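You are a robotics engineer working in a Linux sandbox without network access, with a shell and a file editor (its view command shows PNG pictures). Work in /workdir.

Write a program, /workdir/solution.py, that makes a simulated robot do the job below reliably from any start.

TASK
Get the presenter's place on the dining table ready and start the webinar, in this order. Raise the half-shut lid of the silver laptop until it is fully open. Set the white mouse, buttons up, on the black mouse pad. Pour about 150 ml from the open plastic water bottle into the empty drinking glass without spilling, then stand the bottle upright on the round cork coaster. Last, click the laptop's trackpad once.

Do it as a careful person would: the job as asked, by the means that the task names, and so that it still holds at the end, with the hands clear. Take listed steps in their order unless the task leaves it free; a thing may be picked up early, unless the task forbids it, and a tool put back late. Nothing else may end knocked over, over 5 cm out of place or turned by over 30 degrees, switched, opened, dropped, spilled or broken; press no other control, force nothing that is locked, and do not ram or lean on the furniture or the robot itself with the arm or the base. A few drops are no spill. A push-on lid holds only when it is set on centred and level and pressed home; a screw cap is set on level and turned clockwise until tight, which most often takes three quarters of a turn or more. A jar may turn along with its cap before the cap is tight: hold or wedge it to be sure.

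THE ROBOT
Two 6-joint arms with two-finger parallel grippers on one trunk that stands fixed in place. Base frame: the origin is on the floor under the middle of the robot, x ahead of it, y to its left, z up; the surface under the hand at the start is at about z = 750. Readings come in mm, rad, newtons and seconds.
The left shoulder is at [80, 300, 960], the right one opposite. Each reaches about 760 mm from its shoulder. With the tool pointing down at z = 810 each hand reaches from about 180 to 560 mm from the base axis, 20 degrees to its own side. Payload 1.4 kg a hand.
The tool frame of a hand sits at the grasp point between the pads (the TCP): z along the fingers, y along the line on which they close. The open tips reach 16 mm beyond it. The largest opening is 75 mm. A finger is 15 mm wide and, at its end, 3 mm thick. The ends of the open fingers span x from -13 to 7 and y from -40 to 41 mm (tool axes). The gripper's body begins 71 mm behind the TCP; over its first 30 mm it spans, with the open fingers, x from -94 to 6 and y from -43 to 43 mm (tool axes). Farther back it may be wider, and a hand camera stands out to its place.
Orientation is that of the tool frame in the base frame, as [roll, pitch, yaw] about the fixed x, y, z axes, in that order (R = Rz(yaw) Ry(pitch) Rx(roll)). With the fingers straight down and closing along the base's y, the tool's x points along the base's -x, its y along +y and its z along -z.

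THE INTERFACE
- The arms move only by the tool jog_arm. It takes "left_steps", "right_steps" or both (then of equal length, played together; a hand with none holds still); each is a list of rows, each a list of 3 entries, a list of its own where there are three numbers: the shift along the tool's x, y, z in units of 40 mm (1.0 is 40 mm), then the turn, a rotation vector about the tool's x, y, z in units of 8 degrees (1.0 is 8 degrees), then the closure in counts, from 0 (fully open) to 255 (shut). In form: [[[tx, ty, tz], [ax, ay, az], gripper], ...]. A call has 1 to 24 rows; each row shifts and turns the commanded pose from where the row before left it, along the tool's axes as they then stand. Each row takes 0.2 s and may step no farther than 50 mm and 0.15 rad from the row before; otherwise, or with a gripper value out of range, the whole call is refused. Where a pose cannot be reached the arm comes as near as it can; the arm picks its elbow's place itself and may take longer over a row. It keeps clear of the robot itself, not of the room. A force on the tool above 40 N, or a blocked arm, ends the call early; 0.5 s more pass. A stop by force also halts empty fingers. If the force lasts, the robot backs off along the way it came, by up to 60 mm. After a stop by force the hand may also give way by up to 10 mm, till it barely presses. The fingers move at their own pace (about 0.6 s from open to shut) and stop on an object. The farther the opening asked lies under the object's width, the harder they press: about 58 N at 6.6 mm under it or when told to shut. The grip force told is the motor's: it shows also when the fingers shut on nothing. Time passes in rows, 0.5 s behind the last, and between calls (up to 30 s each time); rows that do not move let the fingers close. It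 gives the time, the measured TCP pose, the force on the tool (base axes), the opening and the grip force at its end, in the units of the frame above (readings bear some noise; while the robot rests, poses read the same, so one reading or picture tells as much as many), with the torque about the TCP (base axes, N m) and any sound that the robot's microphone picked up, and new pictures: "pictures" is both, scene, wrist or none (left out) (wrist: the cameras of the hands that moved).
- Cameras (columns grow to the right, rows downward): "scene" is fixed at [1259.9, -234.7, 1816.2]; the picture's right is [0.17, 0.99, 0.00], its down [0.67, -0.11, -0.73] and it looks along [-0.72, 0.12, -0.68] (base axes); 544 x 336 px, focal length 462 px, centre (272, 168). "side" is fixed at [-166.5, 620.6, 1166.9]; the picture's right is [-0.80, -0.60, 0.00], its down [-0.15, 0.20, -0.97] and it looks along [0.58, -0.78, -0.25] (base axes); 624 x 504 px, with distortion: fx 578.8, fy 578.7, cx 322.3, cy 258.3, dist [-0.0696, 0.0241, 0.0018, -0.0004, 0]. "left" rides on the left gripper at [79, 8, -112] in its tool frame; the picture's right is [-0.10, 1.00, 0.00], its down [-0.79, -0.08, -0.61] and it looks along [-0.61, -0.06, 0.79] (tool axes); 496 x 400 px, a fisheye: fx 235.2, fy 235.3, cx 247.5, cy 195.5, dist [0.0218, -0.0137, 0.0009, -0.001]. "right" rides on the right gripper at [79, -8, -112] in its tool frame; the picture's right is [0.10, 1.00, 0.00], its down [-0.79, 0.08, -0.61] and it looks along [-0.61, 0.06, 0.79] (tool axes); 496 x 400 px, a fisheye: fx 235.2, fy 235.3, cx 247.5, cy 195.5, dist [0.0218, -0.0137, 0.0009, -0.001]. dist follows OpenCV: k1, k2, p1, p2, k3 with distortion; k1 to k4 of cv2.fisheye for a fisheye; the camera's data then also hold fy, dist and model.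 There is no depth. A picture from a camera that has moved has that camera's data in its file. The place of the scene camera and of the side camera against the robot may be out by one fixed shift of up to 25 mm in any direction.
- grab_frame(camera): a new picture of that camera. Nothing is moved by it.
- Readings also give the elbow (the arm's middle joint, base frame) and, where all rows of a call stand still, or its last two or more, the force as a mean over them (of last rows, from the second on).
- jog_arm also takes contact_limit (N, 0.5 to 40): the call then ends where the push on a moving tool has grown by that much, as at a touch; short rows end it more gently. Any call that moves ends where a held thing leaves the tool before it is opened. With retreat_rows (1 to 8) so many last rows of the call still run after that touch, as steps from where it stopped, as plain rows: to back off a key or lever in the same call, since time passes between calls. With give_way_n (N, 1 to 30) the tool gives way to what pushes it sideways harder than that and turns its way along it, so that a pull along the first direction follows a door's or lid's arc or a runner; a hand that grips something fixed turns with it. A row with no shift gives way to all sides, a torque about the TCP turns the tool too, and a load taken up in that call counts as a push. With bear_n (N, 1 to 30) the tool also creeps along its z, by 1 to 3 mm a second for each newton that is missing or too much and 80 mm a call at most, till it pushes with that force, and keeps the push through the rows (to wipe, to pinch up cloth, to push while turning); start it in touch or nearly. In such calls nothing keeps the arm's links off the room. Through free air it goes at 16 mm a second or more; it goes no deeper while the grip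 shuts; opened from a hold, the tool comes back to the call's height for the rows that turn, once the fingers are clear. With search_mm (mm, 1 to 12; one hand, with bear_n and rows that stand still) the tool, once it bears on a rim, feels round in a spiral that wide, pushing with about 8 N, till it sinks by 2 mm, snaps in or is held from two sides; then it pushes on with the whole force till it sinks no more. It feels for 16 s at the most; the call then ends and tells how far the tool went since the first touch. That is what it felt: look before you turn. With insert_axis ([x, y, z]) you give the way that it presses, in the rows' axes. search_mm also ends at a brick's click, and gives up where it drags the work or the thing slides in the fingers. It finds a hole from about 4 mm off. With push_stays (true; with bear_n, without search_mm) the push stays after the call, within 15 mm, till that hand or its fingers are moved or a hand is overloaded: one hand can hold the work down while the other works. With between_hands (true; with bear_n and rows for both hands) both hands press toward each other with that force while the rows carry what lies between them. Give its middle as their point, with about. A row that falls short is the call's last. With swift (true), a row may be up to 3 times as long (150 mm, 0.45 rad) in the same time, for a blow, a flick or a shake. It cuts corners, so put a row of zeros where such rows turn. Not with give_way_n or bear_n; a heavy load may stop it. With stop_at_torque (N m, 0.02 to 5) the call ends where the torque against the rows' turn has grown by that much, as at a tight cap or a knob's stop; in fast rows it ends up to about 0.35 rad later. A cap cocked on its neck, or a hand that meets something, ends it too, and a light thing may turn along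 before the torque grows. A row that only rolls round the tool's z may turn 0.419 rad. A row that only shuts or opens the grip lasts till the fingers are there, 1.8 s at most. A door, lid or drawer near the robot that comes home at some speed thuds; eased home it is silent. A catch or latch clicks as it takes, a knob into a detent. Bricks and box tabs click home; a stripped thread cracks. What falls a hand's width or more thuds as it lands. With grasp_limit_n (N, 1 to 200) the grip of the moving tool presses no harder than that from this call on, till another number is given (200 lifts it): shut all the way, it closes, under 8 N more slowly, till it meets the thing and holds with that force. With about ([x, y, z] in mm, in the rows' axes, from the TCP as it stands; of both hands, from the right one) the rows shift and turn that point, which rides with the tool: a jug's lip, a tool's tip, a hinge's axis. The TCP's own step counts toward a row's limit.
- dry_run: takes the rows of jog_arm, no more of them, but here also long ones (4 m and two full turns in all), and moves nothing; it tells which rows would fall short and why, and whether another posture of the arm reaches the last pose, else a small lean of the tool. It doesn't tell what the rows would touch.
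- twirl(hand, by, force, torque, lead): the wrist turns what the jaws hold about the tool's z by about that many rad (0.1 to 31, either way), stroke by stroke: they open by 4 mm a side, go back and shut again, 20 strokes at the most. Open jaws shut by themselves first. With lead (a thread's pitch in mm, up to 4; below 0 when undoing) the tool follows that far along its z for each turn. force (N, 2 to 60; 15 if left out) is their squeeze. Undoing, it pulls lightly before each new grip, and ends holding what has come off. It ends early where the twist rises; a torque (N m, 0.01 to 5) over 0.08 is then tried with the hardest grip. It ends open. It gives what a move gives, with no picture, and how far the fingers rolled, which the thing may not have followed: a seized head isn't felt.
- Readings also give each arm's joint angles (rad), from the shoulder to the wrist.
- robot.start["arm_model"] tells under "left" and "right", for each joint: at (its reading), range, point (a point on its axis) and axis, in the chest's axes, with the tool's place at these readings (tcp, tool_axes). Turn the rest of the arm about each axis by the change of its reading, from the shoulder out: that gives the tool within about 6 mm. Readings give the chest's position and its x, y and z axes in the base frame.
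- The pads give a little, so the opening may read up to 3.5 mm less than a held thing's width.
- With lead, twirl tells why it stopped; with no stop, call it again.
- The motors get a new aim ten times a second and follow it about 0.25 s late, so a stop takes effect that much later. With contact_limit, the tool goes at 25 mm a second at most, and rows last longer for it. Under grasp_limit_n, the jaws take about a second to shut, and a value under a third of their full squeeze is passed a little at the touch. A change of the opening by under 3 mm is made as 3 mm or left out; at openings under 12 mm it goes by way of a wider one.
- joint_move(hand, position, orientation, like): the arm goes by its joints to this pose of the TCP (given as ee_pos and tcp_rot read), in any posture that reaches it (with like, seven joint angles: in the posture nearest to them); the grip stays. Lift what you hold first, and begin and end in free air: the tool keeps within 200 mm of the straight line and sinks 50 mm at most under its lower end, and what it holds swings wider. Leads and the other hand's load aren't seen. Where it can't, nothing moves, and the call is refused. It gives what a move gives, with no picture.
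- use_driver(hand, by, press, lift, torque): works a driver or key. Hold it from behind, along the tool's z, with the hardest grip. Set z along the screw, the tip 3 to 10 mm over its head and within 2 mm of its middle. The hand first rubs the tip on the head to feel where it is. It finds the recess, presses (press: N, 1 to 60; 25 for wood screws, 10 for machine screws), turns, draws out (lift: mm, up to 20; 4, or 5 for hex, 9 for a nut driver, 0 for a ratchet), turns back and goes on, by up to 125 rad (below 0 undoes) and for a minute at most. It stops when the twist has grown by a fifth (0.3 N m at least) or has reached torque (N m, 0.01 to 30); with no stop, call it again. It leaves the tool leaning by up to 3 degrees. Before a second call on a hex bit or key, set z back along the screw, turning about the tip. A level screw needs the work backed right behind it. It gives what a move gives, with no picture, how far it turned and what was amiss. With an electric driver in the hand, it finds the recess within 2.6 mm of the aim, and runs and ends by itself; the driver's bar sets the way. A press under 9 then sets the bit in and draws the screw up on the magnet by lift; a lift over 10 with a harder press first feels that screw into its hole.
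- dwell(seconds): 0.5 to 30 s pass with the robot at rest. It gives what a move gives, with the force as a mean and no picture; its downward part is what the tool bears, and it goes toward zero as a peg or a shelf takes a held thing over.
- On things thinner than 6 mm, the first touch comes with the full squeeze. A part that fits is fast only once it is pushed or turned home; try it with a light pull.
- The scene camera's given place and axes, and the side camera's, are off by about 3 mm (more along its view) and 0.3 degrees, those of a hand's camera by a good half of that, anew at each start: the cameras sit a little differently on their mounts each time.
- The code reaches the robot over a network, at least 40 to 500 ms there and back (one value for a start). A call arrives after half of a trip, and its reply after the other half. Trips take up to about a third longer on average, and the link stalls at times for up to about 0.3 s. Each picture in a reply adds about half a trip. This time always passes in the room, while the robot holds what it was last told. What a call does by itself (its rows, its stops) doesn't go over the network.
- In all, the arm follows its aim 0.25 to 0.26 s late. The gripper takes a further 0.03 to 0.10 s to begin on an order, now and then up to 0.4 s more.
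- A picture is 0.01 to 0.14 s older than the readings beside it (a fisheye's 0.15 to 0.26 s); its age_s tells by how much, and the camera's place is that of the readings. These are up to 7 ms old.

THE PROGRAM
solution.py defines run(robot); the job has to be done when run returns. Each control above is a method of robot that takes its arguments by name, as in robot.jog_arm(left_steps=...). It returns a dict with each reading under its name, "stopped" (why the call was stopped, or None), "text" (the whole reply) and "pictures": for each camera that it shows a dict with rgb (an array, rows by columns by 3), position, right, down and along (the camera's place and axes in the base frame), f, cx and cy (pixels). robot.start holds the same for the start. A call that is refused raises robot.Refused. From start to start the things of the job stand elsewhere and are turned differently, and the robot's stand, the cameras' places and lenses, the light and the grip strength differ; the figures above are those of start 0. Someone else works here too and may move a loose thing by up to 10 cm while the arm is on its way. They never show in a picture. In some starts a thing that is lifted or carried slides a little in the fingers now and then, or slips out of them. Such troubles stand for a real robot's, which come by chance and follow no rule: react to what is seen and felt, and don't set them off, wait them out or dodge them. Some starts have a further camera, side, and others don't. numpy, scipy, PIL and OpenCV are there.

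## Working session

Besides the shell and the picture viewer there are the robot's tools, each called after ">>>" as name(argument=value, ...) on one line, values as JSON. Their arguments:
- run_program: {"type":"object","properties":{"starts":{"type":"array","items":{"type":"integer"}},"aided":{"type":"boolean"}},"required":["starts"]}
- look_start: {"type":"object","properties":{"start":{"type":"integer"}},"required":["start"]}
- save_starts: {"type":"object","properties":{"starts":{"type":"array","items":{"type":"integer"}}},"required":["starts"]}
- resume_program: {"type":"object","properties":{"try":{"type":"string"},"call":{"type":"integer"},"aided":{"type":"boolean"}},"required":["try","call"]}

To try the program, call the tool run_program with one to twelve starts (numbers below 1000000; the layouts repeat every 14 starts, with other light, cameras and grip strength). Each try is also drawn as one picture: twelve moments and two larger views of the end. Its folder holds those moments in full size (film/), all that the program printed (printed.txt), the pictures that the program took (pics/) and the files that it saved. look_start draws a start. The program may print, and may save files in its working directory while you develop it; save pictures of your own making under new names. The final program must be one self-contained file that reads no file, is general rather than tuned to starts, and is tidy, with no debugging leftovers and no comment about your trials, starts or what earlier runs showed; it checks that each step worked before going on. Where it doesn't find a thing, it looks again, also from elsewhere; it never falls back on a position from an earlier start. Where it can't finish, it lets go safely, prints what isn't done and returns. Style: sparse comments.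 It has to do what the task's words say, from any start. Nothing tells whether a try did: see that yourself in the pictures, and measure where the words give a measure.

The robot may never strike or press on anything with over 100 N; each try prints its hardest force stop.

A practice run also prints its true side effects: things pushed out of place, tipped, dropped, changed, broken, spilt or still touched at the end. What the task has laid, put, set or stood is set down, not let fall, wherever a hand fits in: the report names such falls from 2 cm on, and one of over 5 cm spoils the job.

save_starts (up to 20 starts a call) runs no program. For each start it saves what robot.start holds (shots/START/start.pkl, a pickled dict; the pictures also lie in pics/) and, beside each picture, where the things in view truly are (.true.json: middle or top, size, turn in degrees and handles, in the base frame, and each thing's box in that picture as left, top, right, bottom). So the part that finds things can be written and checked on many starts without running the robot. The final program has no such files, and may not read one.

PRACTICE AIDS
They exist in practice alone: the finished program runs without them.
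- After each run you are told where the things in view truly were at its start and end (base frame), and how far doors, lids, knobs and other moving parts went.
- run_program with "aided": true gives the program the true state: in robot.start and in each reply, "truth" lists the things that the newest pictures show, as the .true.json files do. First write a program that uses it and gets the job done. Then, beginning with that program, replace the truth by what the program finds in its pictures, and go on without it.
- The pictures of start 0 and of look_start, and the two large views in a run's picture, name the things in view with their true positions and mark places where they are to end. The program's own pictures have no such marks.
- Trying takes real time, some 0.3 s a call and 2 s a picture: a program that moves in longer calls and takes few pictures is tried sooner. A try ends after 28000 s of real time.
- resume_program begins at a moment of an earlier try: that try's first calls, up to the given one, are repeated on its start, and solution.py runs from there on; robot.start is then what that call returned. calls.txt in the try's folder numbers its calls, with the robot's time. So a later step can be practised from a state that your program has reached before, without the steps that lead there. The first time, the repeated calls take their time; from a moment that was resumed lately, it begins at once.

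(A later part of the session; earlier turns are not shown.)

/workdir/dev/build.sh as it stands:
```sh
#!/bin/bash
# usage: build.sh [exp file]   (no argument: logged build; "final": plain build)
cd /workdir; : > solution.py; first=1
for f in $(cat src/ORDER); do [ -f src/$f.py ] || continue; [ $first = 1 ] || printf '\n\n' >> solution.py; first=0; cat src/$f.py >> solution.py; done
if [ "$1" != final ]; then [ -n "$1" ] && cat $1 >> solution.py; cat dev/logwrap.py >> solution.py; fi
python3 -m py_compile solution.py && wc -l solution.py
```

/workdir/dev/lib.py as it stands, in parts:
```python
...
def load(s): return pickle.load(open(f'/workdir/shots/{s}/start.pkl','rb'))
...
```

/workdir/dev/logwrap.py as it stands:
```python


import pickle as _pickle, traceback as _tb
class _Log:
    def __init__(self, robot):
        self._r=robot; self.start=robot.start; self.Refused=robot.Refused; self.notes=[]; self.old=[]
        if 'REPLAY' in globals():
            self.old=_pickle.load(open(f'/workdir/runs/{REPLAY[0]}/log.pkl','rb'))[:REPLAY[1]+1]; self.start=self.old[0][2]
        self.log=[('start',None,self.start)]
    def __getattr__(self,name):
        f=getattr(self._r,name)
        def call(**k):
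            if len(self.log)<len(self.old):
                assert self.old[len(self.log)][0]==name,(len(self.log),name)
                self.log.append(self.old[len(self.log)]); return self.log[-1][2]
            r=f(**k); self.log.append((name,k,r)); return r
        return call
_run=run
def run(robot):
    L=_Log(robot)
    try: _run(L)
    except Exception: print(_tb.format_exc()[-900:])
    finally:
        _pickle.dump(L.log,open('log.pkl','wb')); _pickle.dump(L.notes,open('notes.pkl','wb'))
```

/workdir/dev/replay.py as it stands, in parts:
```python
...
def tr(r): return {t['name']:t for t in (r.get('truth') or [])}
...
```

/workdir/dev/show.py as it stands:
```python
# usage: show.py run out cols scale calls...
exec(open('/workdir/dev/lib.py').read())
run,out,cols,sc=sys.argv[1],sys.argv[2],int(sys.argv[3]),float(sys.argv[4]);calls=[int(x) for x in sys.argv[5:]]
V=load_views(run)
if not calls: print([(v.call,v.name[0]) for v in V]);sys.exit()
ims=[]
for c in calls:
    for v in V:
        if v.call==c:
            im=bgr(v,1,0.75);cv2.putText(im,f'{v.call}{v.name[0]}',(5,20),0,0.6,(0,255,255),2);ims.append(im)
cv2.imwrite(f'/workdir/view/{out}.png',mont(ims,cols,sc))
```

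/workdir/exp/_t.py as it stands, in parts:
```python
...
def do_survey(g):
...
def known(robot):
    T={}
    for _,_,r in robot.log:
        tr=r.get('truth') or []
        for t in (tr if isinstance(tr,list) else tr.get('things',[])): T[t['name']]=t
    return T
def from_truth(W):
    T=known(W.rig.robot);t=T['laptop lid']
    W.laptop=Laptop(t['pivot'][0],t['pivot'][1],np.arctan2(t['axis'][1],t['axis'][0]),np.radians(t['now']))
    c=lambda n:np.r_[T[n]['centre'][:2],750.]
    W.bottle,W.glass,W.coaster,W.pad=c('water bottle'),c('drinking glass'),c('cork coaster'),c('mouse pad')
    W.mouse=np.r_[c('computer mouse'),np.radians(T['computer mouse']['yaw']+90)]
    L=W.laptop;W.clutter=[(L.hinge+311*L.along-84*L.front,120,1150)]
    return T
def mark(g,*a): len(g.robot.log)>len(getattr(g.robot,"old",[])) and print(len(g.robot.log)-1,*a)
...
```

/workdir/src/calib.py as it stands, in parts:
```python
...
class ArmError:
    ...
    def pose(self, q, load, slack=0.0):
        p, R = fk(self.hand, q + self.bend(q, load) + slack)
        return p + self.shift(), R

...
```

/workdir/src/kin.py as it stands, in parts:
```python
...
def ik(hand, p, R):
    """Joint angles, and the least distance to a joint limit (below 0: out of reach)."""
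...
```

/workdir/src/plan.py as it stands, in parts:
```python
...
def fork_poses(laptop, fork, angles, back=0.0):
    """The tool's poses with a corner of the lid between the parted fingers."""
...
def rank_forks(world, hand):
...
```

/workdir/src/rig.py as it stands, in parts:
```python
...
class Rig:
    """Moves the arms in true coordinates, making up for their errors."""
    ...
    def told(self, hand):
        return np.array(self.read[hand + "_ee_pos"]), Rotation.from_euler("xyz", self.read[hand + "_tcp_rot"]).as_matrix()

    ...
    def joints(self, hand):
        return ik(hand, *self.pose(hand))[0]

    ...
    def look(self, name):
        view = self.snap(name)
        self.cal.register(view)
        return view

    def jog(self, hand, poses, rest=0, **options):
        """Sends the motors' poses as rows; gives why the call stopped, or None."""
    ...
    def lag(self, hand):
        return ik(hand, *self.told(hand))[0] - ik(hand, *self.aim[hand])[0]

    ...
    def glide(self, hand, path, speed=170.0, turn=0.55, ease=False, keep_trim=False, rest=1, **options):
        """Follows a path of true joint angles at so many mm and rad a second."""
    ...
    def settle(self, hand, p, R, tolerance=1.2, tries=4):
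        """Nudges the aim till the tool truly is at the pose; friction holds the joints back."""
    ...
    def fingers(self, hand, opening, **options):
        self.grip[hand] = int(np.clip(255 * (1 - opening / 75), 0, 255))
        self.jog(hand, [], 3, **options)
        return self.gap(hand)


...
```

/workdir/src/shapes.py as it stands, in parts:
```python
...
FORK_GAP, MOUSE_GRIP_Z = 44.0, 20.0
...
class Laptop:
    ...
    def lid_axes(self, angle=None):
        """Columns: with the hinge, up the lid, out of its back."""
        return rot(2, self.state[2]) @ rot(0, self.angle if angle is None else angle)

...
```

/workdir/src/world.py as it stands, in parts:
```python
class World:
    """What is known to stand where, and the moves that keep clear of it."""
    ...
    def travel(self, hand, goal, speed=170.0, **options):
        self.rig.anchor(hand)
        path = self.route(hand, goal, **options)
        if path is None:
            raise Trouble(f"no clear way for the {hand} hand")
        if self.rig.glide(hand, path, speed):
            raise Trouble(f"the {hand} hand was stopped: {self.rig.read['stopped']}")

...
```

>>> run_program(starts=[0,9], aided=true)

```text
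start 0: the program ran to its end; ended at 149 s after 106 calls; force stops 0; side effects: none; picture: runs/010_start0/film.png
truly, at the start (base frame, mm): laptop lid middle [596.0, 61.0, 847.0], turned to 44.8 degrees (shut 0.0, open 105.0); computer mouse middle [275.0, -55.0, 764.0], turned -47.0 degrees; mouse pad middle [324.0, 152.0, 762.0], turned 0.0 degrees; water bottle middle [566.0, -298.0, 856.0], turned -83.0 degrees; drinking glass middle [282.0, -175.0, 805.0], turned 102.0 degrees; cork coaster middle [371.0, -409.0, 753.0], turned -109.0 degrees; trackpad middle [651.0, 159.0, 765.0], slid to -0.0 (shut 0.0, open 1.0); right arrow key middle [506.0, 165.0, 764.0], slid to -0.0 (shut 0.0, open 2.0); down arrow key middle [523.0, 155.0, 764.0], slid to -0.0 (shut 0.0, open 2.0); right shift key middle [507.0, 142.0, 764.0], slid to -0.0 (shut 0.0, open 2.0); enter key middle [493.0, 128.0, 764.0], slid to -0.0 (shut 0.0, open 2.0); backslash key middle [478.0, 115.0, 764.0], slid to -0.0 (shut 0.0, open 2.0); up arrow key middle [539.0, 146.0, 764.0], slid to -0.0 (shut 0.0, open 2.0); lid middle [550.0, -450.0, 756.0], turned 0.0 degrees; right bracket key middle [495.0, 105.0, 764.0], slid to -0.0 (shut 0.0, open 2.0); delete key middle [473.0, 95.0, 764.0], slid to -0.0 (shut 0.0, open 2.0)
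truly, at the end (base frame, mm): laptop lid middle [536.0, -43.0, 868.0], turned to 109.0 degrees (shut 0.0, open 105.0); computer mouse middle [315.0, 137.0, 768.0], turned -30.0 degrees; mouse pad middle [324.0, 152.0, 762.0], turned 0.0 degrees; water bottle middle [566.0, -298.0, 856.0], turned -83.0 degrees; drinking glass middle [282.0, -175.0, 805.0], turned 102.0 degrees; cork coaster middle [371.0, -409.0, 753.0], turned -109.0 degrees; trackpad middle [651.0, 156.0, 766.0], slid to -0.0 (shut 0.0, open 1.0); left mouse button middle [314.0, 167.0, 771.0], slid to -0.0 (shut 0.0, open 1.0); right mouse button middle [341.0, 151.0, 771.0], slid to -0.0 (shut 0.0, open 1.0); lid middle [550.0, -450.0, 756.0], turned 0.0 degrees; right arrow key middle [505.0, 163.0, 765.0], slid to -0.0 (shut 0.0, open 2.0); backslash key middle [477.0, 113.0, 765.0], slid to -0.0 (shut 0.0, open 2.0); enter key middle [492.0, 126.0, 765.0], slid to -0.0 (shut 0.0, open 2.0); right shift key middle [506.0, 141.0, 765.0], slid to -0.0 (shut 0.0, open 2.0); down arrow key middle [522.0, 154.0, 765.0], slid to -0.0 (shut 0.0, open 2.0); delete key middle [471.0, 94.0, 765.0], slid to -0.0 (shut 0.0, open 2.0)
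truly, parts that move: laptop lid turns from 0 (shut) to 105 (open) degrees: 44.8 at the start, 44.8 to 110.9 on the way, 109 at the end; trackpad slides from 0 (shut) to 1 (open) mm: -0 at the start, -0 to 0.9 on the way, -0 at the end; right arrow key slides from 0 (shut) to 2 (open) mm: -0 at the start, -0 to -0 on the way, -0 at the end; down arrow key slides from 0 (shut) to 2 (open) mm: -0 at the start, -0 to -0 on the way, -0 at the end; right shift key slides from 0 (shut) to 2 (open) mm: -0 at the start, -0 to -0 on the way, -0 at the end; enter key slides from 0 (shut) to 2 (open) mm: -0 at the start, -0 to -0 on the way, -0 at the end; backslash key slides from 0 (shut) to 2 (open) mm: -0 at the start, -0 to -0 on the way, -0 at the end; up arrow key slides from 0 (shut) to 2 (open) mm: -0 at the start, -0 to -0 on the way, -0 at the end
[182, 131, 91, 11, 129, 110, 144, 113, 108, 205, 200, 179, 132, 156, 197]
32 pre 0
tcp 46.0 r 213 lag -0.6 F 1.1 lid 44.8 [560.0, -4.0, 763.0] [0.87, -0.49, 0.0]
60 tcp 56.7 r 212 lag -18.1 F -6.7 lid 50.0 [560.0, -4.0, 763.0] [0.87, -0.49, 0.0] None []
80 tcp 81.4 r 215 lag -15.4 F -2.9 lid 73.5 [560.0, -4.0, 763.0] [0.87, -0.49, 0.0] None []
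100 tcp 101.2 r 216 lag -13.0 F -3.5 lid 93.0 [560.0, -4.0, 764.0] [0.87, -0.49, 0.0] None []
106 tcp 107.0 r 215 lag -14.1 F -3.5 lid 98.7 [559.0, -5.0, 764.0] [0.87, -0.49, 0.0] None []
109 tcp 110.4 r 215 lag -13.7 F -4.8 lid 102.0 [559.0, -5.0, 764.0] [0.87, -0.49, 0.0] None []
112 tcp 113.4 r 215 lag -13.4 F -4.2 lid 105.0 [559.0, -5.0, 764.0] [0.87, -0.49, 0.0] None []
115 tcp 116.5 r 215 lag -12.8 F -5.4 lid 108.0 [558.0, -6.0, 765.0] [0.87, -0.49, 0.0] None []
118 tcp 119.4 r 216 lag -12.5 F -3.1 lid 110.8 [558.0, -6.0, 765.0] [0.87, -0.49, 0.0] None []
tcp 110.9 r 209 lag 1.3 F 2.1 lid 110.9 [558.0, -6.0, 765.0] [0.87, -0.49, 0.0]
tcp 106.7 r 241 lag -0.5 F 0.9 lid 109.0 [557.0, -6.0, 765.0] [0.87, -0.5, 0.0]
28.316148102255227 (0, np.float64(0.15707963267948966), np.float64(0.0), 0)
[275.0, -55.0, 764.0] -47.0
err 0.35202610167151344
gap 56.2
56.2 16.2
56.2 [269.0, -54.0, 847.0] -47.0 2 0.3330577924323211
10 9.4 0.8; 4 3.8 1.3; 0 0.5 0.8; -4 -0.1 3.2; -8 -2.0 9.9; [315.0, 137.0, 768.0] -30.0 0 [754.0, 781.0] [317.   138.   753.     1.05]
5 7.1 1.6 -0.0 []; 0 2.3 1.4 -0.0 []; -4 -0.5 2.5 -0.0 []; -8 -3.8 1.1 -0.0 []; -12 -6.7 3.1 0.1 []; -16 -7.6 3.3 0.7 []; -20 -8.2 3.8 0.9 [];  2.841]
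right_contact_force: [0.1, -0.4, 0.7]
right_wrist_torque: [0.05, 0.05, 0.0]
right_finger_gap: 75.1
right_grasp_force: 0.0
right_joint angles: [-0.298, -0.504, 0.0, 1.946, 1.196, 1.569, 0.002]
right_elbow: [-43.1, -268.0, 1191.0]
left joints allow a turn about the tool's z of: [1.222, -2.793]
chest position: [-0.0, -0.3, 959.9]
chest axes: [[1.0, 0.0, 0.0], [0.0, 1.0, 0.0], [0.0, 0.0, 1.0]]

start 9: the program ran to its end; ended at 173 s after 115 calls; force stops 0; side effects: none; picture: runs/010_start9/film.png
truly, at the start (base frame, mm): laptop lid middle [696.0, 111.0, 847.0], turned to 44.8 degrees (shut 0.0, open 105.0); computer mouse middle [427.0, -6.0, 764.0], turned -104.0 degrees; mouse pad middle [424.0, 202.0, 762.0], turned 0.0 degrees; water bottle middle [599.0, -141.0, 856.0], turned -99.0 degrees; drinking glass middle [402.0, -96.0, 805.0], turned 88.0 degrees; cork coaster middle [550.0, -287.0, 753.0], turned 76.0 degrees; trackpad middle [751.0, 209.0, 765.0], slid to -0.0 (shut 0.0, open 1.0); right arrow key middle [606.0, 215.0, 764.0], slid to -0.0 (shut 0.0, open 2.0); right shift key middle [607.0, 192.0, 764.0], slid to -0.0 (shut 0.0, open 2.0); down arrow key middle [623.0, 205.0, 764.0], slid to -0.0 (shut 0.0, open 2.0); up arrow key middle [639.0, 196.0, 764.0], slid to -0.0 (shut 0.0, open 2.0); slash key middle [634.0, 177.0, 764.0], slid to -0.0 (shut 0.0, open 2.0); lid middle [650.0, -400.0, 756.0], turned 0.0 degrees; right mouse button middle [448.0, -27.0, 767.0], slid to -0.0 (shut 0.0, open 1.0); left arrow key middle [656.0, 187.0, 764.0], slid to -0.0 (shut 0.0, open 2.0); left mouse button middle [456.0, 3.0, 767.0], slid to -0.0 (shut 0.0, open 1.0)
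truly, at the end (base frame, mm): laptop lid middle [634.0, 5.0, 867.0], turned to 110.0 degrees (shut 0.0, open 105.0); computer mouse middle [373.0, 257.0, 768.0], turned -69.0 degrees; mouse pad middle [424.0, 203.0, 762.0], turned 0.0 degrees; water bottle middle [599.0, -141.0, 856.0], turned -99.0 degrees; drinking glass middle [402.0, -96.0, 805.0], turned 88.0 degrees; cork coaster middle [550.0, -287.0, 753.0], turned 76.0 degrees; trackpad middle [750.0, 206.0, 766.0], slid to -0.0 (shut 0.0, open 1.0); left mouse button middle [391.0, 281.0, 771.0], slid to -0.0 (shut 0.0, open 1.0); right mouse button middle [403.0, 252.0, 771.0], slid to -0.0 (shut 0.0, open 1.0)
truly, parts that move: laptop lid turns from 0 (shut) to 105 (open) degrees: 44.8 at the start, 44.8 to 112.4 on the way, 110 at the end; trackpad slides from 0 (shut) to 1 (open) mm: -0 at the start, -0 to 0.5 on the way, -0 at the end; right arrow key slides from 0 (shut) to 2 (open) mm: -0 at the start, -0 to -0 on the way, -0 at the end; right shift key slides from 0 (shut) to 2 (open) mm: -0 at the start, -0 to -0 on the way, -0 at the end; down arrow key slides from 0 (shut) to 2 (open) mm: -0 at the start, -0 to -0 on the way, -0 at the end; up arrow key slides from 0 (shut) to 2 (open) mm: -0 at the start, -0 to -0 on the way, -0 at the end; slash key slides from 0 (shut) to 2 (open) mm: -0 at the start, -0 to -0 on the way, -0 at the end; right mouse button slides from 0 (shut) to 1 (open) mm: -0 at the start, -0 to -0 on the way, -0 at the end
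[162, 111, 84, 161, 111, 136, 172, 110, 122, 173, 205, 192, 128, 186, 165]
32 pre 0
tcp 46.1 r 214 lag 0.9 F 1.3 lid 44.8 [660.0, 46.0, 763.0] [0.87, -0.49, 0.0]
60 tcp 55.3 r 206 lag -22.2 F -6.6 lid 49.1 [660.0, 46.0, 763.0] [0.87, -0.49, 0.0] None []
80 tcp 81.3 r 210 lag -18.7 F -4.4 lid 73.7 [660.0, 46.0, 763.0] [0.87, -0.49, 0.0] None []
100 tcp 101.5 r 214 lag -11.9 F -3.2 lid 93.8 [660.0, 46.0, 764.0] [0.87, -0.49, 0.0] None []
106 tcp 107.3 r 226 lag -10.2 F -1.6 lid 99.9 [659.0, 45.0, 764.0] [0.87, -0.49, 0.0] None []
109 tcp 108.3 r 226 lag -18.1 F -3.0 lid 100.5 [659.0, 45.0, 764.0] [0.87, -0.49, 0.0] None []
112 tcp 113.0 r 225 lag -19.9 F -3.5 lid 105.1 [659.0, 45.0, 764.0] [0.87, -0.49, 0.0] None []
115 tcp 116.5 r 219 lag -20.1 F -3.1 lid 108.5 [658.0, 44.0, 765.0] [0.87, -0.49, 0.0] None []
118 tcp 120.1 r 211 lag -17.9 F -2.8 lid 111.9 [658.0, 43.0, 765.0] [0.87, -0.49, 0.0] None []
tcp 112.6 r 186 lag 2.9 F 1.3 lid 112.4 [658.0, 43.0, 765.0] [0.87, -0.49, 0.0]
tcp 106.6 r 251 lag -0.9 F -0.3 lid 110.0 [656.0, 43.0, 765.0] [0.87, -0.5, 0.0]
7.6085316595167205 (0, np.float64(0.7853981633974483), np.float64(-0.13962634015954636), -24)
[427.0, -6.0, 764.0] -104.0
err 1.0692693775721158
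gap 55.7
55.7 16.5
55.7 [392.0, 9.0, 847.0] -104.0 1 0.1010384598466666
10 16.4 2.9; 4 7.7 2.2; 0 2.1 4.6; -4 -1.4 5.8; -8 -4.5 6.8; [373.0, 257.0, 768.0] -69.0 0 [754.0, 781.0] [417.   188.   753.     0.52]
5 7.2 1.9 -0.0 []; 0 0.7 1.5 -0.0 []; -4 -5.3 1.0 -0.0 []; -8 -7.0 2.4 -0.0 []; -12 -7.0 3.1 -0.0 []; -16 -7.7 1.9 0.0 []; -20 -8.6 4.2 0.5 []; 04, 2.838]
right_contact_force: [1.1, -0.2, 0.5]
right_wrist_torque: [0.01, 0.0, 0.0]
right_finger_gap: 75.0
right_grasp_force: 0.1
right_joint angles: [-0.295, -0.499, 0.0, 1.943, 1.194, 1.573, 0.009]
right_elbow: [-42.0, -268.9, 1192.0]
left joints allow a turn about the tool's z of: [1.222, -2.793]
chest position: [0.1, 0.1, 960.1]
chest axes: [[1.0, 0.0, 0.0], [0.0, 1.0, 0.0], [0.0, 0.0, 1.0]]
```

View /workdir/runs/010_start9/film.png

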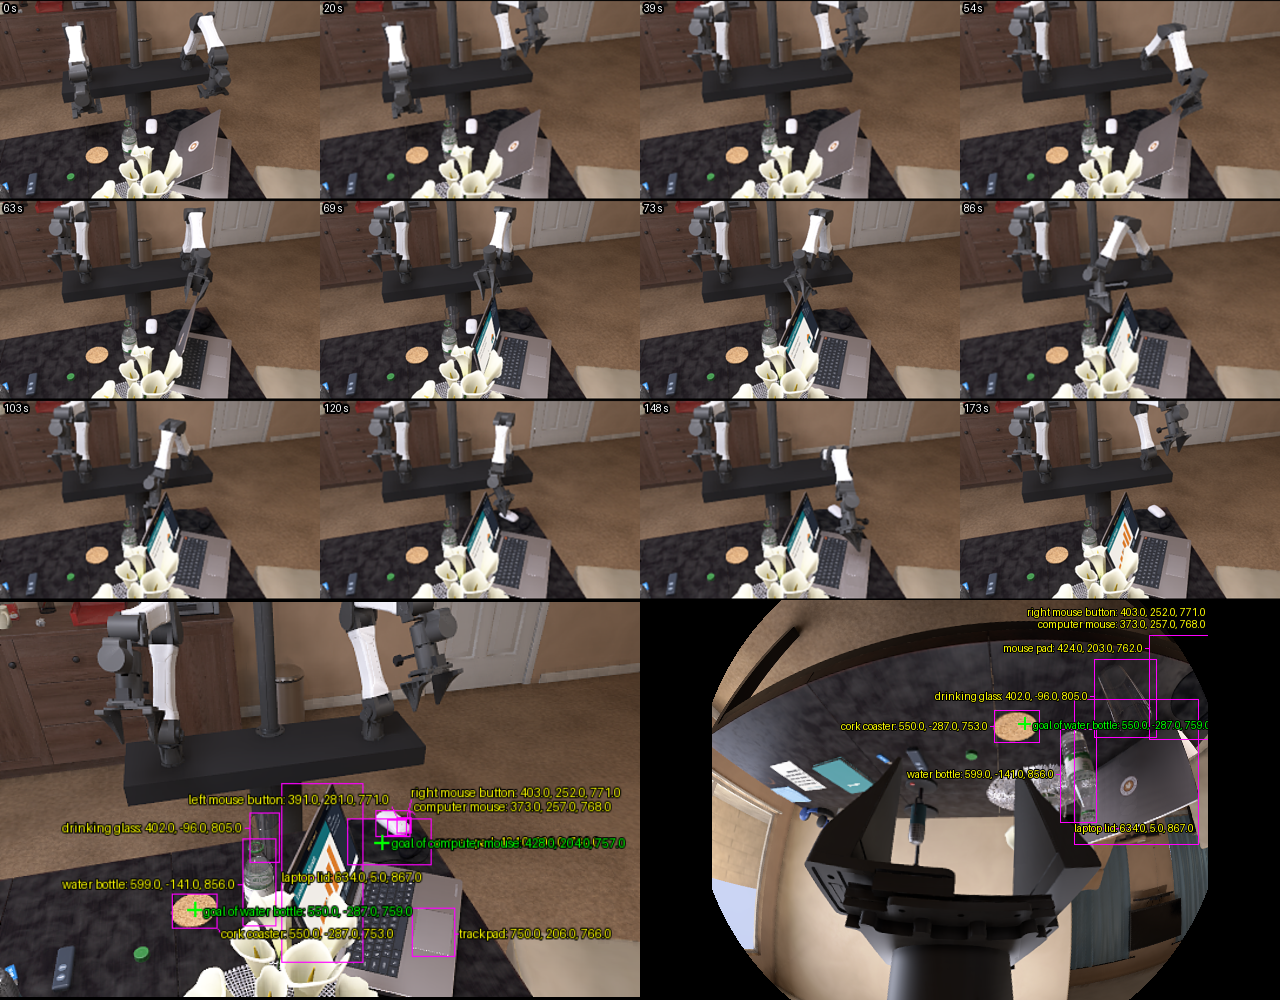

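```bash
cd /workdir; python3 dev/show.py 010_start9 x 1 1;  python3 - <<'E'
exec(open('/workdir/dev/replay.py').read())
log=pickle.load(open('/workdir/runs/010_start9/log.pkl','rb'))
for n,(name,k,r) in enumerate(log):
    if 60<n<100:
        t=tr(r).get('computer mouse')
        print(n,name,len(k.get('left_steps',[])),r.get('left_ee_pos'),r.get('left_finger_gap'),t and (t['centre'],t['yaw'],t['tilt']))
E
```

```text
[(0, 's'), (0, 'r'), (0, 'l'), (0, 's'), (4, 'l'), (6, 'l'), (8, 'l'), (10, 'l'), (12, 'l'), (17, 'r'), (19, 'r'), (21, 'r'), (23, 'r'), (25, 'r'), (27, 's'), (32, 'l'), (38, 'l'), (39, 's'), (41, 's'), (43, 's'), (45, 's'), (47, 's'), (49, 's'), (51, 's'), (53, 's'), (55, 's'), (57, 's'), (60, 'l'), (61, 's'), (63, 'l'), (67, 'l'), (74, 'l'), (76, 'l'), (80, 'l'), (93, 'l'), (96, 'l'), (100, 'l'), (106, 'l'), (107, 'l'), (108, 'l'), (109, 'l'), (110, 'l'), (111, 'l'), (112, 'l')]
61 grab_frame 0 None None ([427.0, -6.0, 764.0], -104.0, 0)
62 jog_arm 21 [416.9, -23.7, 873.2] 75.0 ([427.0, -6.0, 764.0], -104.0, 0)
63 grab_frame 0 None None ([427.0, -6.0, 764.0], -104.0, 0)
64 jog_arm 18 [365.3, 4.2, 874.9] 75.0 ([427.0, -6.0, 764.0], -104.0, 0)
65 jog_arm 2 [364.3, 5.4, 875.5] 75.0 ([427.0, -6.0, 764.0], -104.0, 0)
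66 jog_arm 2 [364.9, 4.4, 876.7] 75.0 ([427.0, -6.0, 764.0], -104.0, 0)
67 grab_frame 0 None None ([427.0, -6.0, 764.0], -104.0, 0)
68 jog_arm 3 [365.4, 4.5, 877.2] 70.0 ([427.0, -6.0, 764.0], -104.0, 0)
69 jog_arm 8 [389.1, -4.2, 814.2] 70.0 ([427.0, -6.0, 764.0], -104.0, 0)
70 jog_arm 2 [390.7, -5.1, 808.5] 70.0 ([427.0, -6.0, 764.0], -104.0, 0)
71 jog_arm 6 [399.7, -8.2, 786.4] 70.0 ([427.0, -6.0, 764.0], -104.0, 0)
72 jog_arm 3 [400.6, -9.5, 786.9] 55.7 ([427.0, -6.0, 764.0], -104.0, 0)
73 jog_arm 3 [400.7, -9.5, 786.9] 55.7 ([427.0, -6.0, 764.0], -104.0, 0)
74 grab_frame 0 None None ([427.0, -6.0, 764.0], -104.0, 0)
75 jog_arm 9 [365.3, 4.0, 871.4] 55.7 ([392.0, 9.0, 847.0], -104.0, 1)
76 grab_frame 0 None None ([392.0, 9.0, 847.0], -104.0, 1)
77 jog_arm 9 [359.0, 150.3, 876.5] 55.7 ([383.0, 168.0, 858.0], -60.0, 0)
78 jog_arm 2 [358.9, 154.3, 878.5] 55.7 ([384.0, 173.0, 860.0], -59.0, 1)
79 jog_arm 2 [358.4, 154.4, 878.0] 55.7 ([383.0, 173.0, 859.0], -59.0, 0)
80 grab_frame 0 None None ([383.0, 173.0, 859.0], -59.0, 0)
81 jog_arm 8 [388.7, 163.0, 820.0] 40.9 ([406.0, 193.0, 768.0], -48.0, 0)
82 jog_arm 2 [387.2, 164.8, 813.3] 19.9 ([406.0, 193.0, 768.0], -48.0, 0)
83 jog_arm 2 [386.5, 165.7, 809.8] 0.0 ([406.0, 193.0, 768.0], -48.0, 0)
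84 jog_arm 6 [401.6, 165.1, 802.7] 0.0 ([406.0, 193.0, 767.0], -48.0, 0)
85 jog_arm 5 [399.9, 166.6, 793.8] 0.0 ([398.0, 202.0, 767.0], -51.0, 0)
86 jog_arm 5 [397.1, 167.1, 788.0] 0.0 ([396.0, 205.0, 767.0], -54.0, 0)
87 jog_arm 5 [398.0, 166.4, 784.5] 0.0 ([396.0, 205.0, 767.0], -54.0, 0)
88 jog_arm 6 [398.9, 165.9, 781.5] 0.0 ([396.0, 206.0, 767.0], -54.0, 0)
89 jog_arm 6 [398.3, 166.6, 781.4] 0.0 ([395.0, 207.0, 767.0], -54.0, 0)
90 jog_arm 3 [392.9, 179.6, 779.4] 72.0 ([376.0, 253.0, 767.0], -68.0, 0)
91 jog_arm 9 [356.0, 156.5, 871.8] 72.0 ([373.0, 257.0, 768.0], -69.0, 0)
92 jog_arm 3 [356.1, 156.4, 872.0] 75.0 ([373.0, 257.0, 768.0], -69.0, 0)
93 grab_frame 0 None None ([373.0, 257.0, 768.0], -69.0, 0)
94 joint_move 0 [355.9, 155.4, 871.9] 75.0 ([373.0, 257.0, 768.0], -69.0, 0)
95 jog_arm 19 [607.3, 170.4, 926.0] 75.0 ([373.0, 257.0, 768.0], -69.0, 0)
96 grab_frame 0 None None ([373.0, 257.0, 768.0], -69.0, 0)
97 jog_arm 3 [606.3, 171.2, 922.1] 0.3 ([373.0, 257.0, 768.0], -69.0, 0)
98 jog_arm 24 [740.9, 199.6, 881.1] 0.3 ([373.0, 257.0, 768.0], -69.0, 0)
99 jog_arm 2 [740.3, 198.6, 874.8] 0.3 ([373.0, 257.0, 768.0], -69.0, 0)
```

```bash
cd /workdir; python3 - <<'E'
exec(open('/workdir/dev/replay.py').read())
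log=pickle.load(open('/workdir/runs/010_start9/log.pkl','rb'))
print(log[81][2]['text'][:900]);print(log[81][2]['stopped']);print(log[81][2].keys())
for n,(name,k,r) in enumerate(log):
    ks=set(r)-set(log[2][2])
    if ks-{'left_mean force','right_mean force'} and name=='jog_arm': print(n,ks)
for n in range(106,113): print(n,log[n][2]['text'][:200].split('time_s')[0])
E
cat runs/010_start9/printed.txt | tail -5; python3 dev/show.py 010_start9 a 4 0.9 32 38 60 63 67 74 76 80 93 96 100 112
```

```text
time_s: 112.5
left_ee_pos: [388.7, 163.0, 820.0]
left_tcp_rot: [-2.862, 0.817, -2.433]
left_contact_force: [-0.9, -1.7, 1.4]
left_wrist_torque: [0.1, 0.06, 0.07]
left_finger_gap: 40.9
left_grasp_force: 0.4
left_joint angles: [0.597, 0.227, 0.0, 2.466, -0.152, 2.218, 0.976]
left_elbow: [125.9, 255.0, 1217.2]
right_ee_pos: [257.5, -360.2, 1050.8]
right_tcp_rot: [3.138, 0.504, 2.838]
right_contact_force: [0.5, 0.6, 1.1]
right_wrist_torque: [0.04, 0.02, -0.02]
right_finger_gap: 75.0
right_grasp_force: 0.1
right_joint angles: [-0.295, -0.499, 0.0, 1.943, 1.194, 1.573, 0.009]
right_elbow: [-42.0, -268.9, 1192.0]
left joints allow a turn about the tool's z of: [3.142, -1.047]
chest position: [0.1, 0.1, 960.1]
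chest axes: [[1.0, 0.0, 0.0], [0.0, 1.0, 0.0], [0.0, 0.0, 1.0]]
stopped in row 7 (left hand): the held thing left the tool; the commanded pose is now the measured one
stopped in row 7 (left hand): the held thing left the tool; the commanded pose is now the measured one
dict_keys(['stopped', 'text', 'time_s', 'left_ee_pos', 'left_tcp_rot', 'left_contact_force', 'left_wrist_torque', 'left_finger_gap', 'left_grasp_force', 'left_joint angles', 'left_elbow', 'right_ee_pos', 'right_tcp_rot', 'right_contact_force', 'right_wrist_torque', 'right_finger_gap', 'right_grasp_force', 'right_joint angles', 'right_elbow', "left joints allow a turn about the tool's z of", 'chest position', 'chest axes', 'stopped in row 7 (left hand)', 'truth', 'pictures'])
15 {"right joints allow a turn about the tool's z of"}
16 {"right joints allow a turn about the tool's z of"}
18 {"right joints allow a turn about the tool's z of"}
20 {"right joints allow a turn about the tool's z of"}
22 {"right joints allow a turn about the tool's z of"}
24 {"right joints allow a turn about the tool's z of"}
26 {"right joints allow a turn about the tool's z of"}
81 {'stopped in row 7 (left hand)'}
106 
107 
108 
109 
110 
111 
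112 
right_joint angles: [-0.295, -0.499, 0.0, 1.943, 1.194, 1.573, 0.009]
right_elbow: [-42.0, -268.9, 1192.0]
left joints allow a turn about the tool's z of: [1.222, -2.793]
chest position: [0.1, 0.1, 960.1]
chest axes: [[1.0, 0.0, 0.0], [0.0, 1.0, 0.0], [0.0, 0.0, 1.0]]
```

View /workdir/view/a.png

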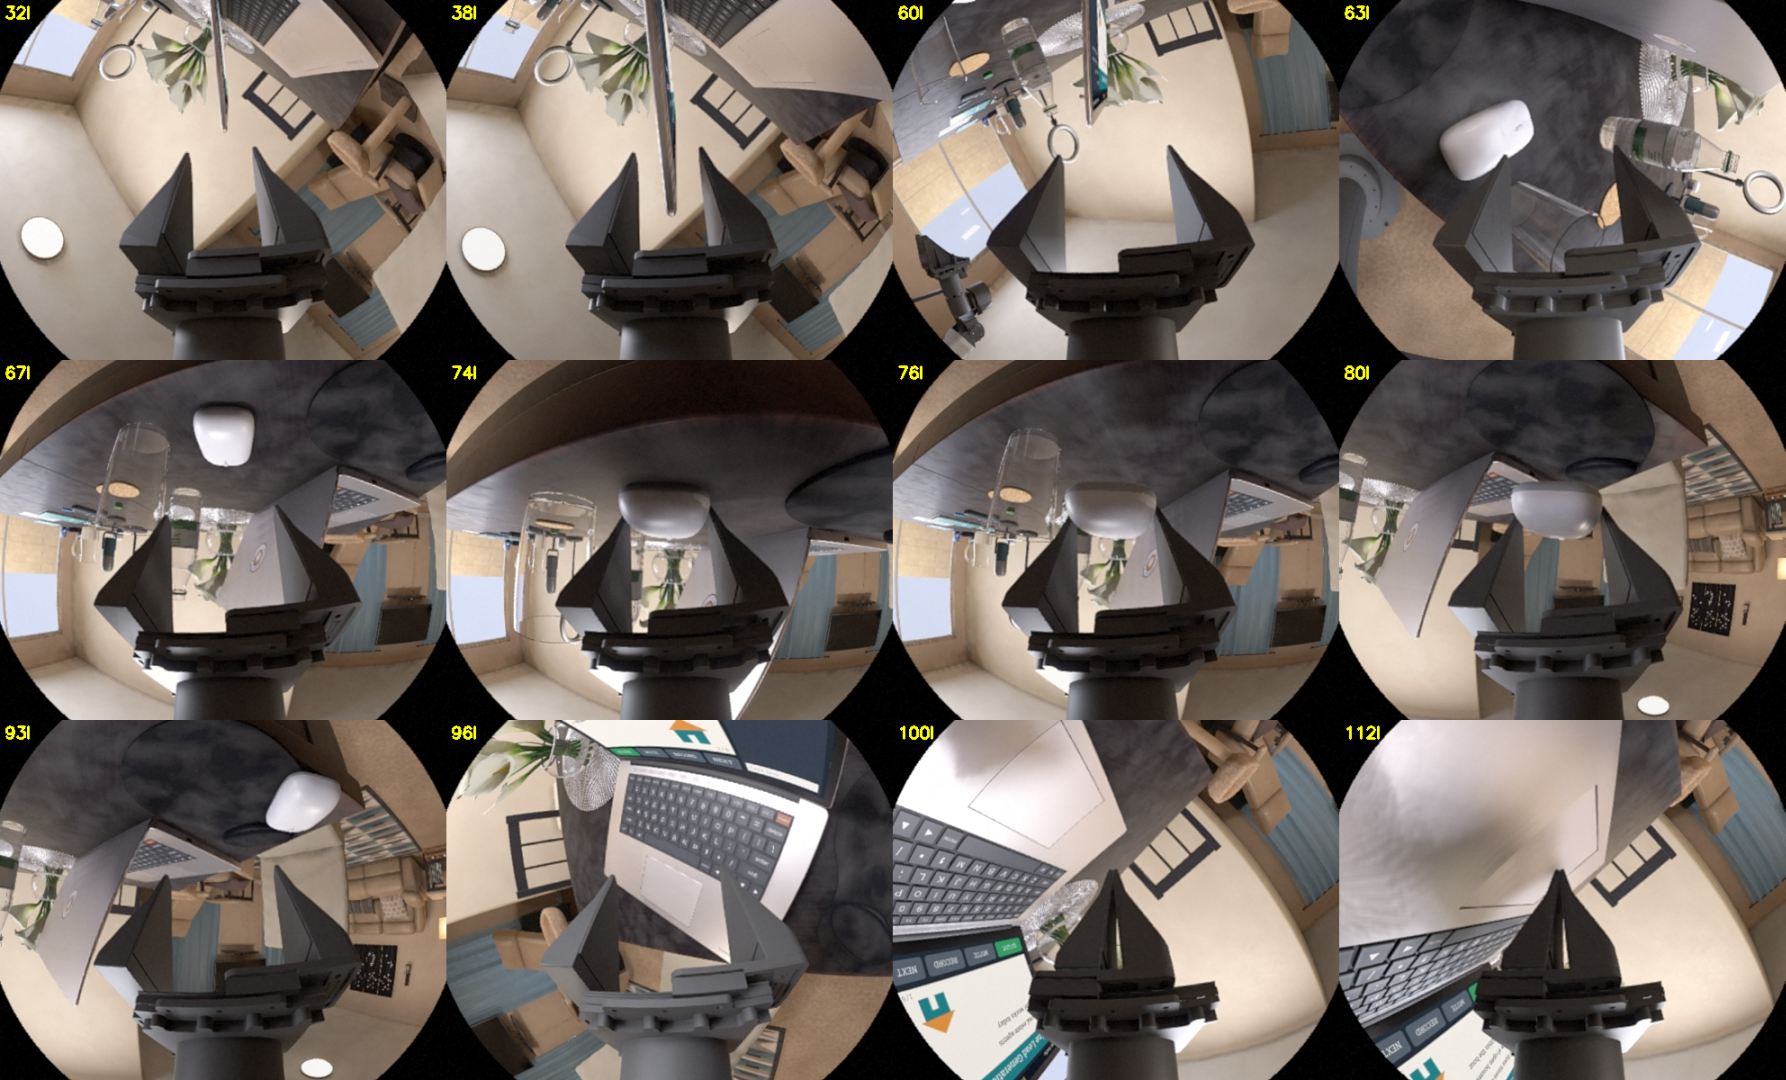

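```bash
cd /workdir; cat > exp/e9.py <<'E'
def run(robot):
    g=Rig(robot); do_survey(g); W=World(g); T=from_truth(W); h='left'; L=W.laptop
    sc,fork=rank_forks(W,h)[0]
    P,R=fork_poses(L,fork,L.angle,np.linspace(110,0,6));Q=ik(h,P,R)[0]
    W.travel(h,Q[0]); g.fingers(h,FORK_GAP); g.settle(h,P[0],R[0]); v=g.look(h); mark(g,'pre',v.matched)
    g.glide(h,[g.joints(h)]+list(Q[1:]),70,keep_trim=True); g.settle(h,P[-1],R[-1]); g.look(h)
    def state():
        p,R=g.pose(h);d=p-L.hinge;lag=g.told(h)[0]-g.aim[h][0];a=np.arctan2(d[2],d@L.front);n=L.lid_axes(a)[:,2]
        g.robot.grab_frame(camera='scene');T=known(robot);t=T['laptop lid']
        return 'tcp %.1f r %.0f lag %.1f F %.1f lid %.1f'%(np.degrees(a),np.hypot(d[2],d@L.front),lag@n,np.array(g.read['left_contact_force'])@n,t['now']),t['pivot'],t['centre'],T['trackpad']['centre']
    a0=np.degrees(L.angle)
    for a in (60,80,100,106,109,112,115,118,122,126,130,134,138,142):
        g.glide(h,[g.joints(h)]+list(ik(h,*fork_poses(L,fork,np.radians(np.linspace(a0,a,5)[1:])))[0]),60,0.3,keep_trim=True);a0=a
        s=state()
        if a>110: print(a,*s,g.read['stopped'])
    for k in range(3): g.jog(h,[(g.aim[h][0]+8*L.lid_axes(np.radians(130))[:,2]*-1,g.aim[h][1])],2);print(*state())
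REPLAY=('010_start0',53)
E
cat exp/common.py exp/e9.py > exp/_t.py; dev/build.sh exp/_t.py; sed -n 30,56p runs/010_start0/calls.txt | cut -c1-80
```

```text
959 solution.py
30 47.5 s jog_arm
31 48.5 s jog_arm
32 48.5 s grab_frame
33 51.0 s jog_arm
34 51.9 s jog_arm
35 52.9 s jog_arm
36 53.0 s grab_frame
37 53.1 s grab_frame
38 54.9 s jog_arm
39 55.0 s grab_frame
40 57.4 s jog_arm
41 57.4 s grab_frame
42 59.6 s jog_arm
43 59.7 s grab_frame
44 61.1 s jog_arm
45 61.1 s grab_frame
46 62.3 s jog_arm
47 62.4 s grab_frame
48 63.6 s jog_arm
49 63.6 s grab_frame
50 64.8 s jog_arm
51 64.9 s grab_frame
52 66.0 s jog_arm
53 66.1 s grab_frame
54 68.1 s jog_arm
55 68.2 s grab_frame
56 70.8 s jog_arm
```

>>> resume_program(try="010_start0", call=53, aided=true)

```text
start 0: the program ran to its end; ended at 66 s after 0 calls; force stops 0; side effects: laptop lid is still touched; picture: runs/011_start0/film.png
truly, at the start (base frame, mm): laptop lid middle [596.0, 61.0, 847.0], turned to 44.8 degrees (shut 0.0, open 105.0); computer mouse middle [275.0, -55.0, 764.0], turned -47.0 degrees; mouse pad middle [324.0, 152.0, 762.0], turned 0.0 degrees; water bottle middle [566.0, -298.0, 856.0], turned -83.0 degrees; drinking glass middle [282.0, -175.0, 805.0], turned 102.0 degrees; cork coaster middle [371.0, -409.0, 753.0], turned -109.0 degrees; trackpad middle [651.0, 159.0, 765.0], slid to -0.0 (shut 0.0, open 1.0); right arrow key middle [506.0, 165.0, 764.0], slid to -0.0 (shut 0.0, open 2.0); down arrow key middle [523.0, 155.0, 764.0], slid to -0.0 (shut 0.0, open 2.0); right shift key middle [507.0, 142.0, 764.0], slid to -0.0 (shut 0.0, open 2.0); enter key middle [493.0, 128.0, 764.0], slid to -0.0 (shut 0.0, open 2.0); backslash key middle [478.0, 115.0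, 764.0], slid to -0.0 (shut 0.0, open 2.0); up arrow key middle [539.0, 146.0, 764.0], slid to -0.0 (shut 0.0, open 2.0); lid middle [550.0, -450.0, 756.0], turned 0.0 degrees; right bracket key middle [495.0, 105.0, 764.0], slid to -0.0 (shut 0.0, open 2.0); delete key middle [473.0, 95.0, 764.0], slid to -0.0 (shut 0.0, open 2.0)
truly, at the end (base frame, mm): laptop lid middle [535.0, -46.0, 867.0], turned to 110.8 degrees (shut 0.0, open 105.0); computer mouse middle [275.0, -55.0, 764.0], turned -47.0 degrees; mouse pad middle [324.0, 152.0, 762.0], turned 0.0 degrees; water bottle middle [566.0, -298.0, 856.0], turned -83.0 degrees; drinking glass middle [282.0, -175.0, 805.0], turned 102.0 degrees; cork coaster middle [371.0, -409.0, 753.0], turned -109.0 degrees; trackpad middle [651.0, 157.0, 766.0], slid to -0.0 (shut 0.0, open 1.0); right mouse button middle [304.0, -49.0, 767.0], slid to -0.0 (shut 0.0, open 1.0); mouse wheel middle [294.0, -38.0, 768.0], turned to 0.0 degrees (shut 0.0, open 360.0); left mouse button middle [283.0, -26.0, 767.0], slid to -0.0 (shut 0.0, open 1.0); power key middle [459.0, 81.0, 765.0], slid to -0.0 (shut 0.0, open 2.0); louder key middle [477.0, 72.0, 765.0], slid to -0.0 (shut 0.0, open 2.0); quieter key middle [494.0, 62.0, 765.0], slid to -0.0 (shut 0.0, open 2.0); delete key middle [472.0, 94.0, 765.0], slid to -0.0 (shut 0.0, open 2.0); equals key middle [493.0, 82.0, 765.0], slid to -0.0 (shut 0.0, open 2.0); minus key middle [509.0, 73.0, 765.0], slid to -0.0 (shut 0.0, open 2.0)
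truly, parts that move: laptop lid turns from 0 (shut) to 105 (open) degrees: 44.8 at the start, 44.8 to 110.8 on the way, 110.8 at the end; trackpad slides from 0 (shut) to 1 (open) mm: -0 at the start, -0 to -0 on the way, -0 at the end; right arrow key slides from 0 (shut) to 2 (open) mm: -0 at the start, -0 to -0 on the way, -0 at the end; down arrow key slides from 0 (shut) to 2 (open) mm: -0 at the start, -0 to -0 on the way, -0 at the end; right shift key slides from 0 (shut) to 2 (open) mm: -0 at the start, -0 to -0 on the way, -0 at the end; enter key slides from 0 (shut) to 2 (open) mm: -0 at the start, -0 to -0 on the way, -0 at the end; backslash key slides from 0 (shut) to 2 (open) mm: -0 at the start, -0 to -0 on the way, -0 at the end; up arrow key slides from 0 (shut) to 2 (open) mm: -0 at the start, -0 to -0 on the way, -0 at the end
[182, 131, 91, 11, 129, 110, 144, 113, 108, 205, 200, 179, 132, 156, 197]
le "solution.py", line 931, in run
    g.glide(h,[g.joints(h)]+list(ik(h,*fork_poses(L,fork,np.radians(np.linspace(a0,a,5)[1:])))[0]),60,0.3,keep_trim=True);a0=a
    ~~~~~~~^^^^^^^^^^^^^^^^^^^^^^^^^^^^^^^^^^^^^^^^^^^^^^^^^^^^^^^^^^^^^^^^^^^^^^^^^^^^^^^^^^^^^^^^^^^^^^^^^^^^^^^^^^^^^^
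  File "solution.py", line 569, in glide
    if self.jog(hand, zip(*fk(hand, np.clip(Q, Q_LO, Q_HI))), rest if k == calls - 1 else 0, **options):
       ~~~~~~~~^^^^^^^^^^^^^^^^^^^^^^^^^^^^^^^^^^^^^^^^^^^^^^^^^^^^^^^^^^^^^^^^^^^^^^^^^^^^^^^^^^^^^^^^
  File "solution.py", line 522, in jog
    self.read = self.robot.jog_arm(**{hand + "_steps": rows}, **options)
                ~~~~~~~~~~~~~~~~~~^^^^^^^^^^^^^^^^^^^^^^^^^^^^^^^^^^^^^^
  File "solution.py", line 949, in call
    assert self.old[len(self.log)][0]==name,(len(self.log),name)
           ^^^^^^^^^^^^^^^^^^^^^^^^^^^^^^^^
AssertionError: (37, 'jog_arm')
```

```bash
cd /workdir; sed -i '/^REPLAY/d' exp/e9.py; cat exp/common.py exp/e9.py > exp/_t.py; dev/build.sh exp/_t.py
```

```text
958 solution.py
```

>>> run_program(starts=[1], aided=true)

```text
start 1: the program ran to its end; ended at 85 s after 68 calls; force stops 0; side effects: none; picture: runs/012_start1/film.png
truly, at the start (base frame, mm): laptop lid middle [626.0, 288.0, 847.0], turned to 44.8 degrees (shut 0.0, open 105.0); computer mouse middle [474.0, -14.0, 764.0], turned 156.0 degrees; mouse pad middle [370.0, 160.0, 762.0], turned 45.0 degrees; water bottle middle [735.0, 30.0, 856.0], turned 84.0 degrees; drinking glass middle [614.0, -158.0, 805.0], turned 171.0 degrees; cork coaster middle [758.0, -232.0, 753.0], turned 105.0 degrees; trackpad middle [596.0, 396.0, 765.0], slid to -0.0 (shut 0.0, open 1.0); right arrow key middle [489.0, 298.0, 764.0], slid to -0.0 (shut 0.0, open 2.0); right shift key middle [505.0, 282.0, 764.0], slid to -0.0 (shut 0.0, open 2.0); down arrow key middle [507.0, 303.0, 764.0], slid to -0.0 (shut 0.0, open 2.0); enter key middle [506.0, 262.0, 764.0], slid to -0.0 (shut 0.0, open 2.0); backslash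 key middle [504.0, 242.0, 764.0], slid to -0.0 (shut 0.0, open 2.0); up arrow key middle [526.0, 308.0, 764.0], slid to -0.0 (shut 0.0, open 2.0); delete key middle [514.0, 225.0, 764.0], slid to -0.0 (shut 0.0, open 2.0); right bracket key middle [523.0, 247.0, 764.0], slid to -0.0 (shut 0.0, open 2.0); quote key middle [531.0, 270.0, 764.0], slid to -0.0 (shut 0.0, open 2.0)
truly, at the end (base frame, mm): laptop lid middle [667.0, 136.0, 847.0], turned to 130.0 degrees (shut 0.0, open 105.0); computer mouse middle [474.0, -14.0, 764.0], turned 156.0 degrees; mouse pad middle [370.0, 160.0, 762.0], turned 45.0 degrees; water bottle middle [735.0, 30.0, 856.0], turned 84.0 degrees; drinking glass middle [614.0, -158.0, 805.0], turned 171.0 degrees; cork coaster middle [758.0, -232.0, 753.0], turned 105.0 degrees; trackpad middle [598.0, 390.0, 766.0], slid to -0.0 (shut 0.0, open 1.0); left mouse button middle [477.0, -44.0, 767.0], slid to -0.0 (shut 0.0, open 1.0); right mouse button middle [449.0, -31.0, 767.0], slid to -0.0 (shut 0.0, open 1.0); power key middle [516.0, 202.0, 766.0], slid to -0.0 (shut 0.0, open 2.0); louder key middle [535.0, 207.0, 766.0], slid to -0.0 (shut 0.0, open 2.0); quieter key middle [554.0, 212.0, 766.0], slid to -0.0 (shut 0.0, open 2.0); delete key middle [515.0, 219.0, 766.0], slid to -0.0 (shut 0.0, open 2.0); f10 key middle [573.0, 217.0, 766.0], slid to -0.0 (shut 0.0, open 2.0); equals key middle [539.0, 226.0, 766.0], slid to -0.0 (shut 0.0, open 2.0); minus key middle [557.0, 231.0, 766.0], slid to -0.0 (shut 0.0, open 2.0)
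truly, parts that move: laptop lid turns from 0 (shut) to 105 (open) degrees: 44.8 at the start, 44.8 to 130 on the way, 130 at the end; trackpad slides from 0 (shut) to 1 (open) mm: -0 at the start, -0 to -0 on the way, -0 at the end; right arrow key slides from 0 (shut) to 2 (open) mm: -0 at the start, -0 to -0 on the way, -0 at the end; right shift key slides from 0 (shut) to 2 (open) mm: -0 at the start, -0 to -0 on the way, -0 at the end; down arrow key slides from 0 (shut) to 2 (open) mm: -0 at the start, -0 to -0 on the way, -0 at the end; enter key slides from 0 (shut) to 2 (open) mm: -0 at the start, -0 to -0 on the way, -0 at the end; backslash key slides from 0 (shut) to 2 (open) mm: -0 at the start, -0 to -0 on the way, -0 at the end; up arrow key slides from 0 (shut) to 2 (open) mm: -0 at the start, -0 to -0 on the way, -0 at the end
[163, 85, 75, 190, 101, 128, 106, 118, 99, 121, 124, 124, 153, 133, 165]
31 pre 2
112 tcp 113.0 r 218 lag -16.4 F -6.6 lid 106.0 [647.0, 214.0, 764.0] [656.0, 179.0, 870.0] [597.0, 395.0, 765.0] None
115 tcp 116.5 r 218 lag -15.6 F -6.4 lid 109.4 [647.0, 214.0, 765.0] [658.0, 172.0, 868.0] [597.0, 394.0, 766.0] None
118 tcp 119.4 r 217 lag -15.6 F -5.6 lid 112.1 [647.0, 213.0, 765.0] [659.0, 167.0, 866.0] [597.0, 394.0, 766.0] None
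122 tcp 123.9 r 214 lag -14.2 F 0.5 lid 116.4 [647.0, 212.0, 765.0] [661.0, 159.0, 862.0] [597.0, 393.0, 766.0] None
126 tcp 128.0 r 213 lag -12.4 F -4.8 lid 120.4 [647.0, 211.0, 765.0] [663.0, 152.0, 859.0] [598.0, 392.0, 766.0] None
130 tcp 131.6 r 212 lag -12.0 F -4.7 lid 123.9 [647.0, 210.0, 765.0] [665.0, 146.0, 855.0] [598.0, 391.0, 766.0] None
134 tcp 135.5 r 209 lag -10.0 F -2.5 lid 127.7 [648.0, 210.0, 765.0] [666.0, 139.0, 850.0] [598.0, 390.0, 766.0] None
138 tcp 137.3 r 200 lag -9.0 F -3.0 lid 129.8 [648.0, 209.0, 765.0] [667.0, 136.0, 847.0] [598.0, 390.0, 766.0] None
142 tcp 136.7 r 192 lag -16.8 F -4.9 lid 130.0 [648.0, 209.0, 765.0] [667.0, 136.0, 847.0] [598.0, 390.0, 766.0] None
tcp 136.5 r 186 lag -9.5 F -3.7 lid 130.0 [648.0, 209.0, 765.0] [667.0, 136.0, 847.0] [598.0, 390.0, 766.0]
tcp 136.1 r 180 lag -2.9 F 6.2 lid 130.0 [648.0, 209.0, 765.0] [667.0, 136.0, 847.0] [598.0, 390.0, 766.0]
tcp 135.6 r 175 lag 3.6 F 5.1 lid 130.0 [648.0, 209.0, 765.0] [667.0, 136.0, 847.0] [598.0, 390.0, 766.0]
```

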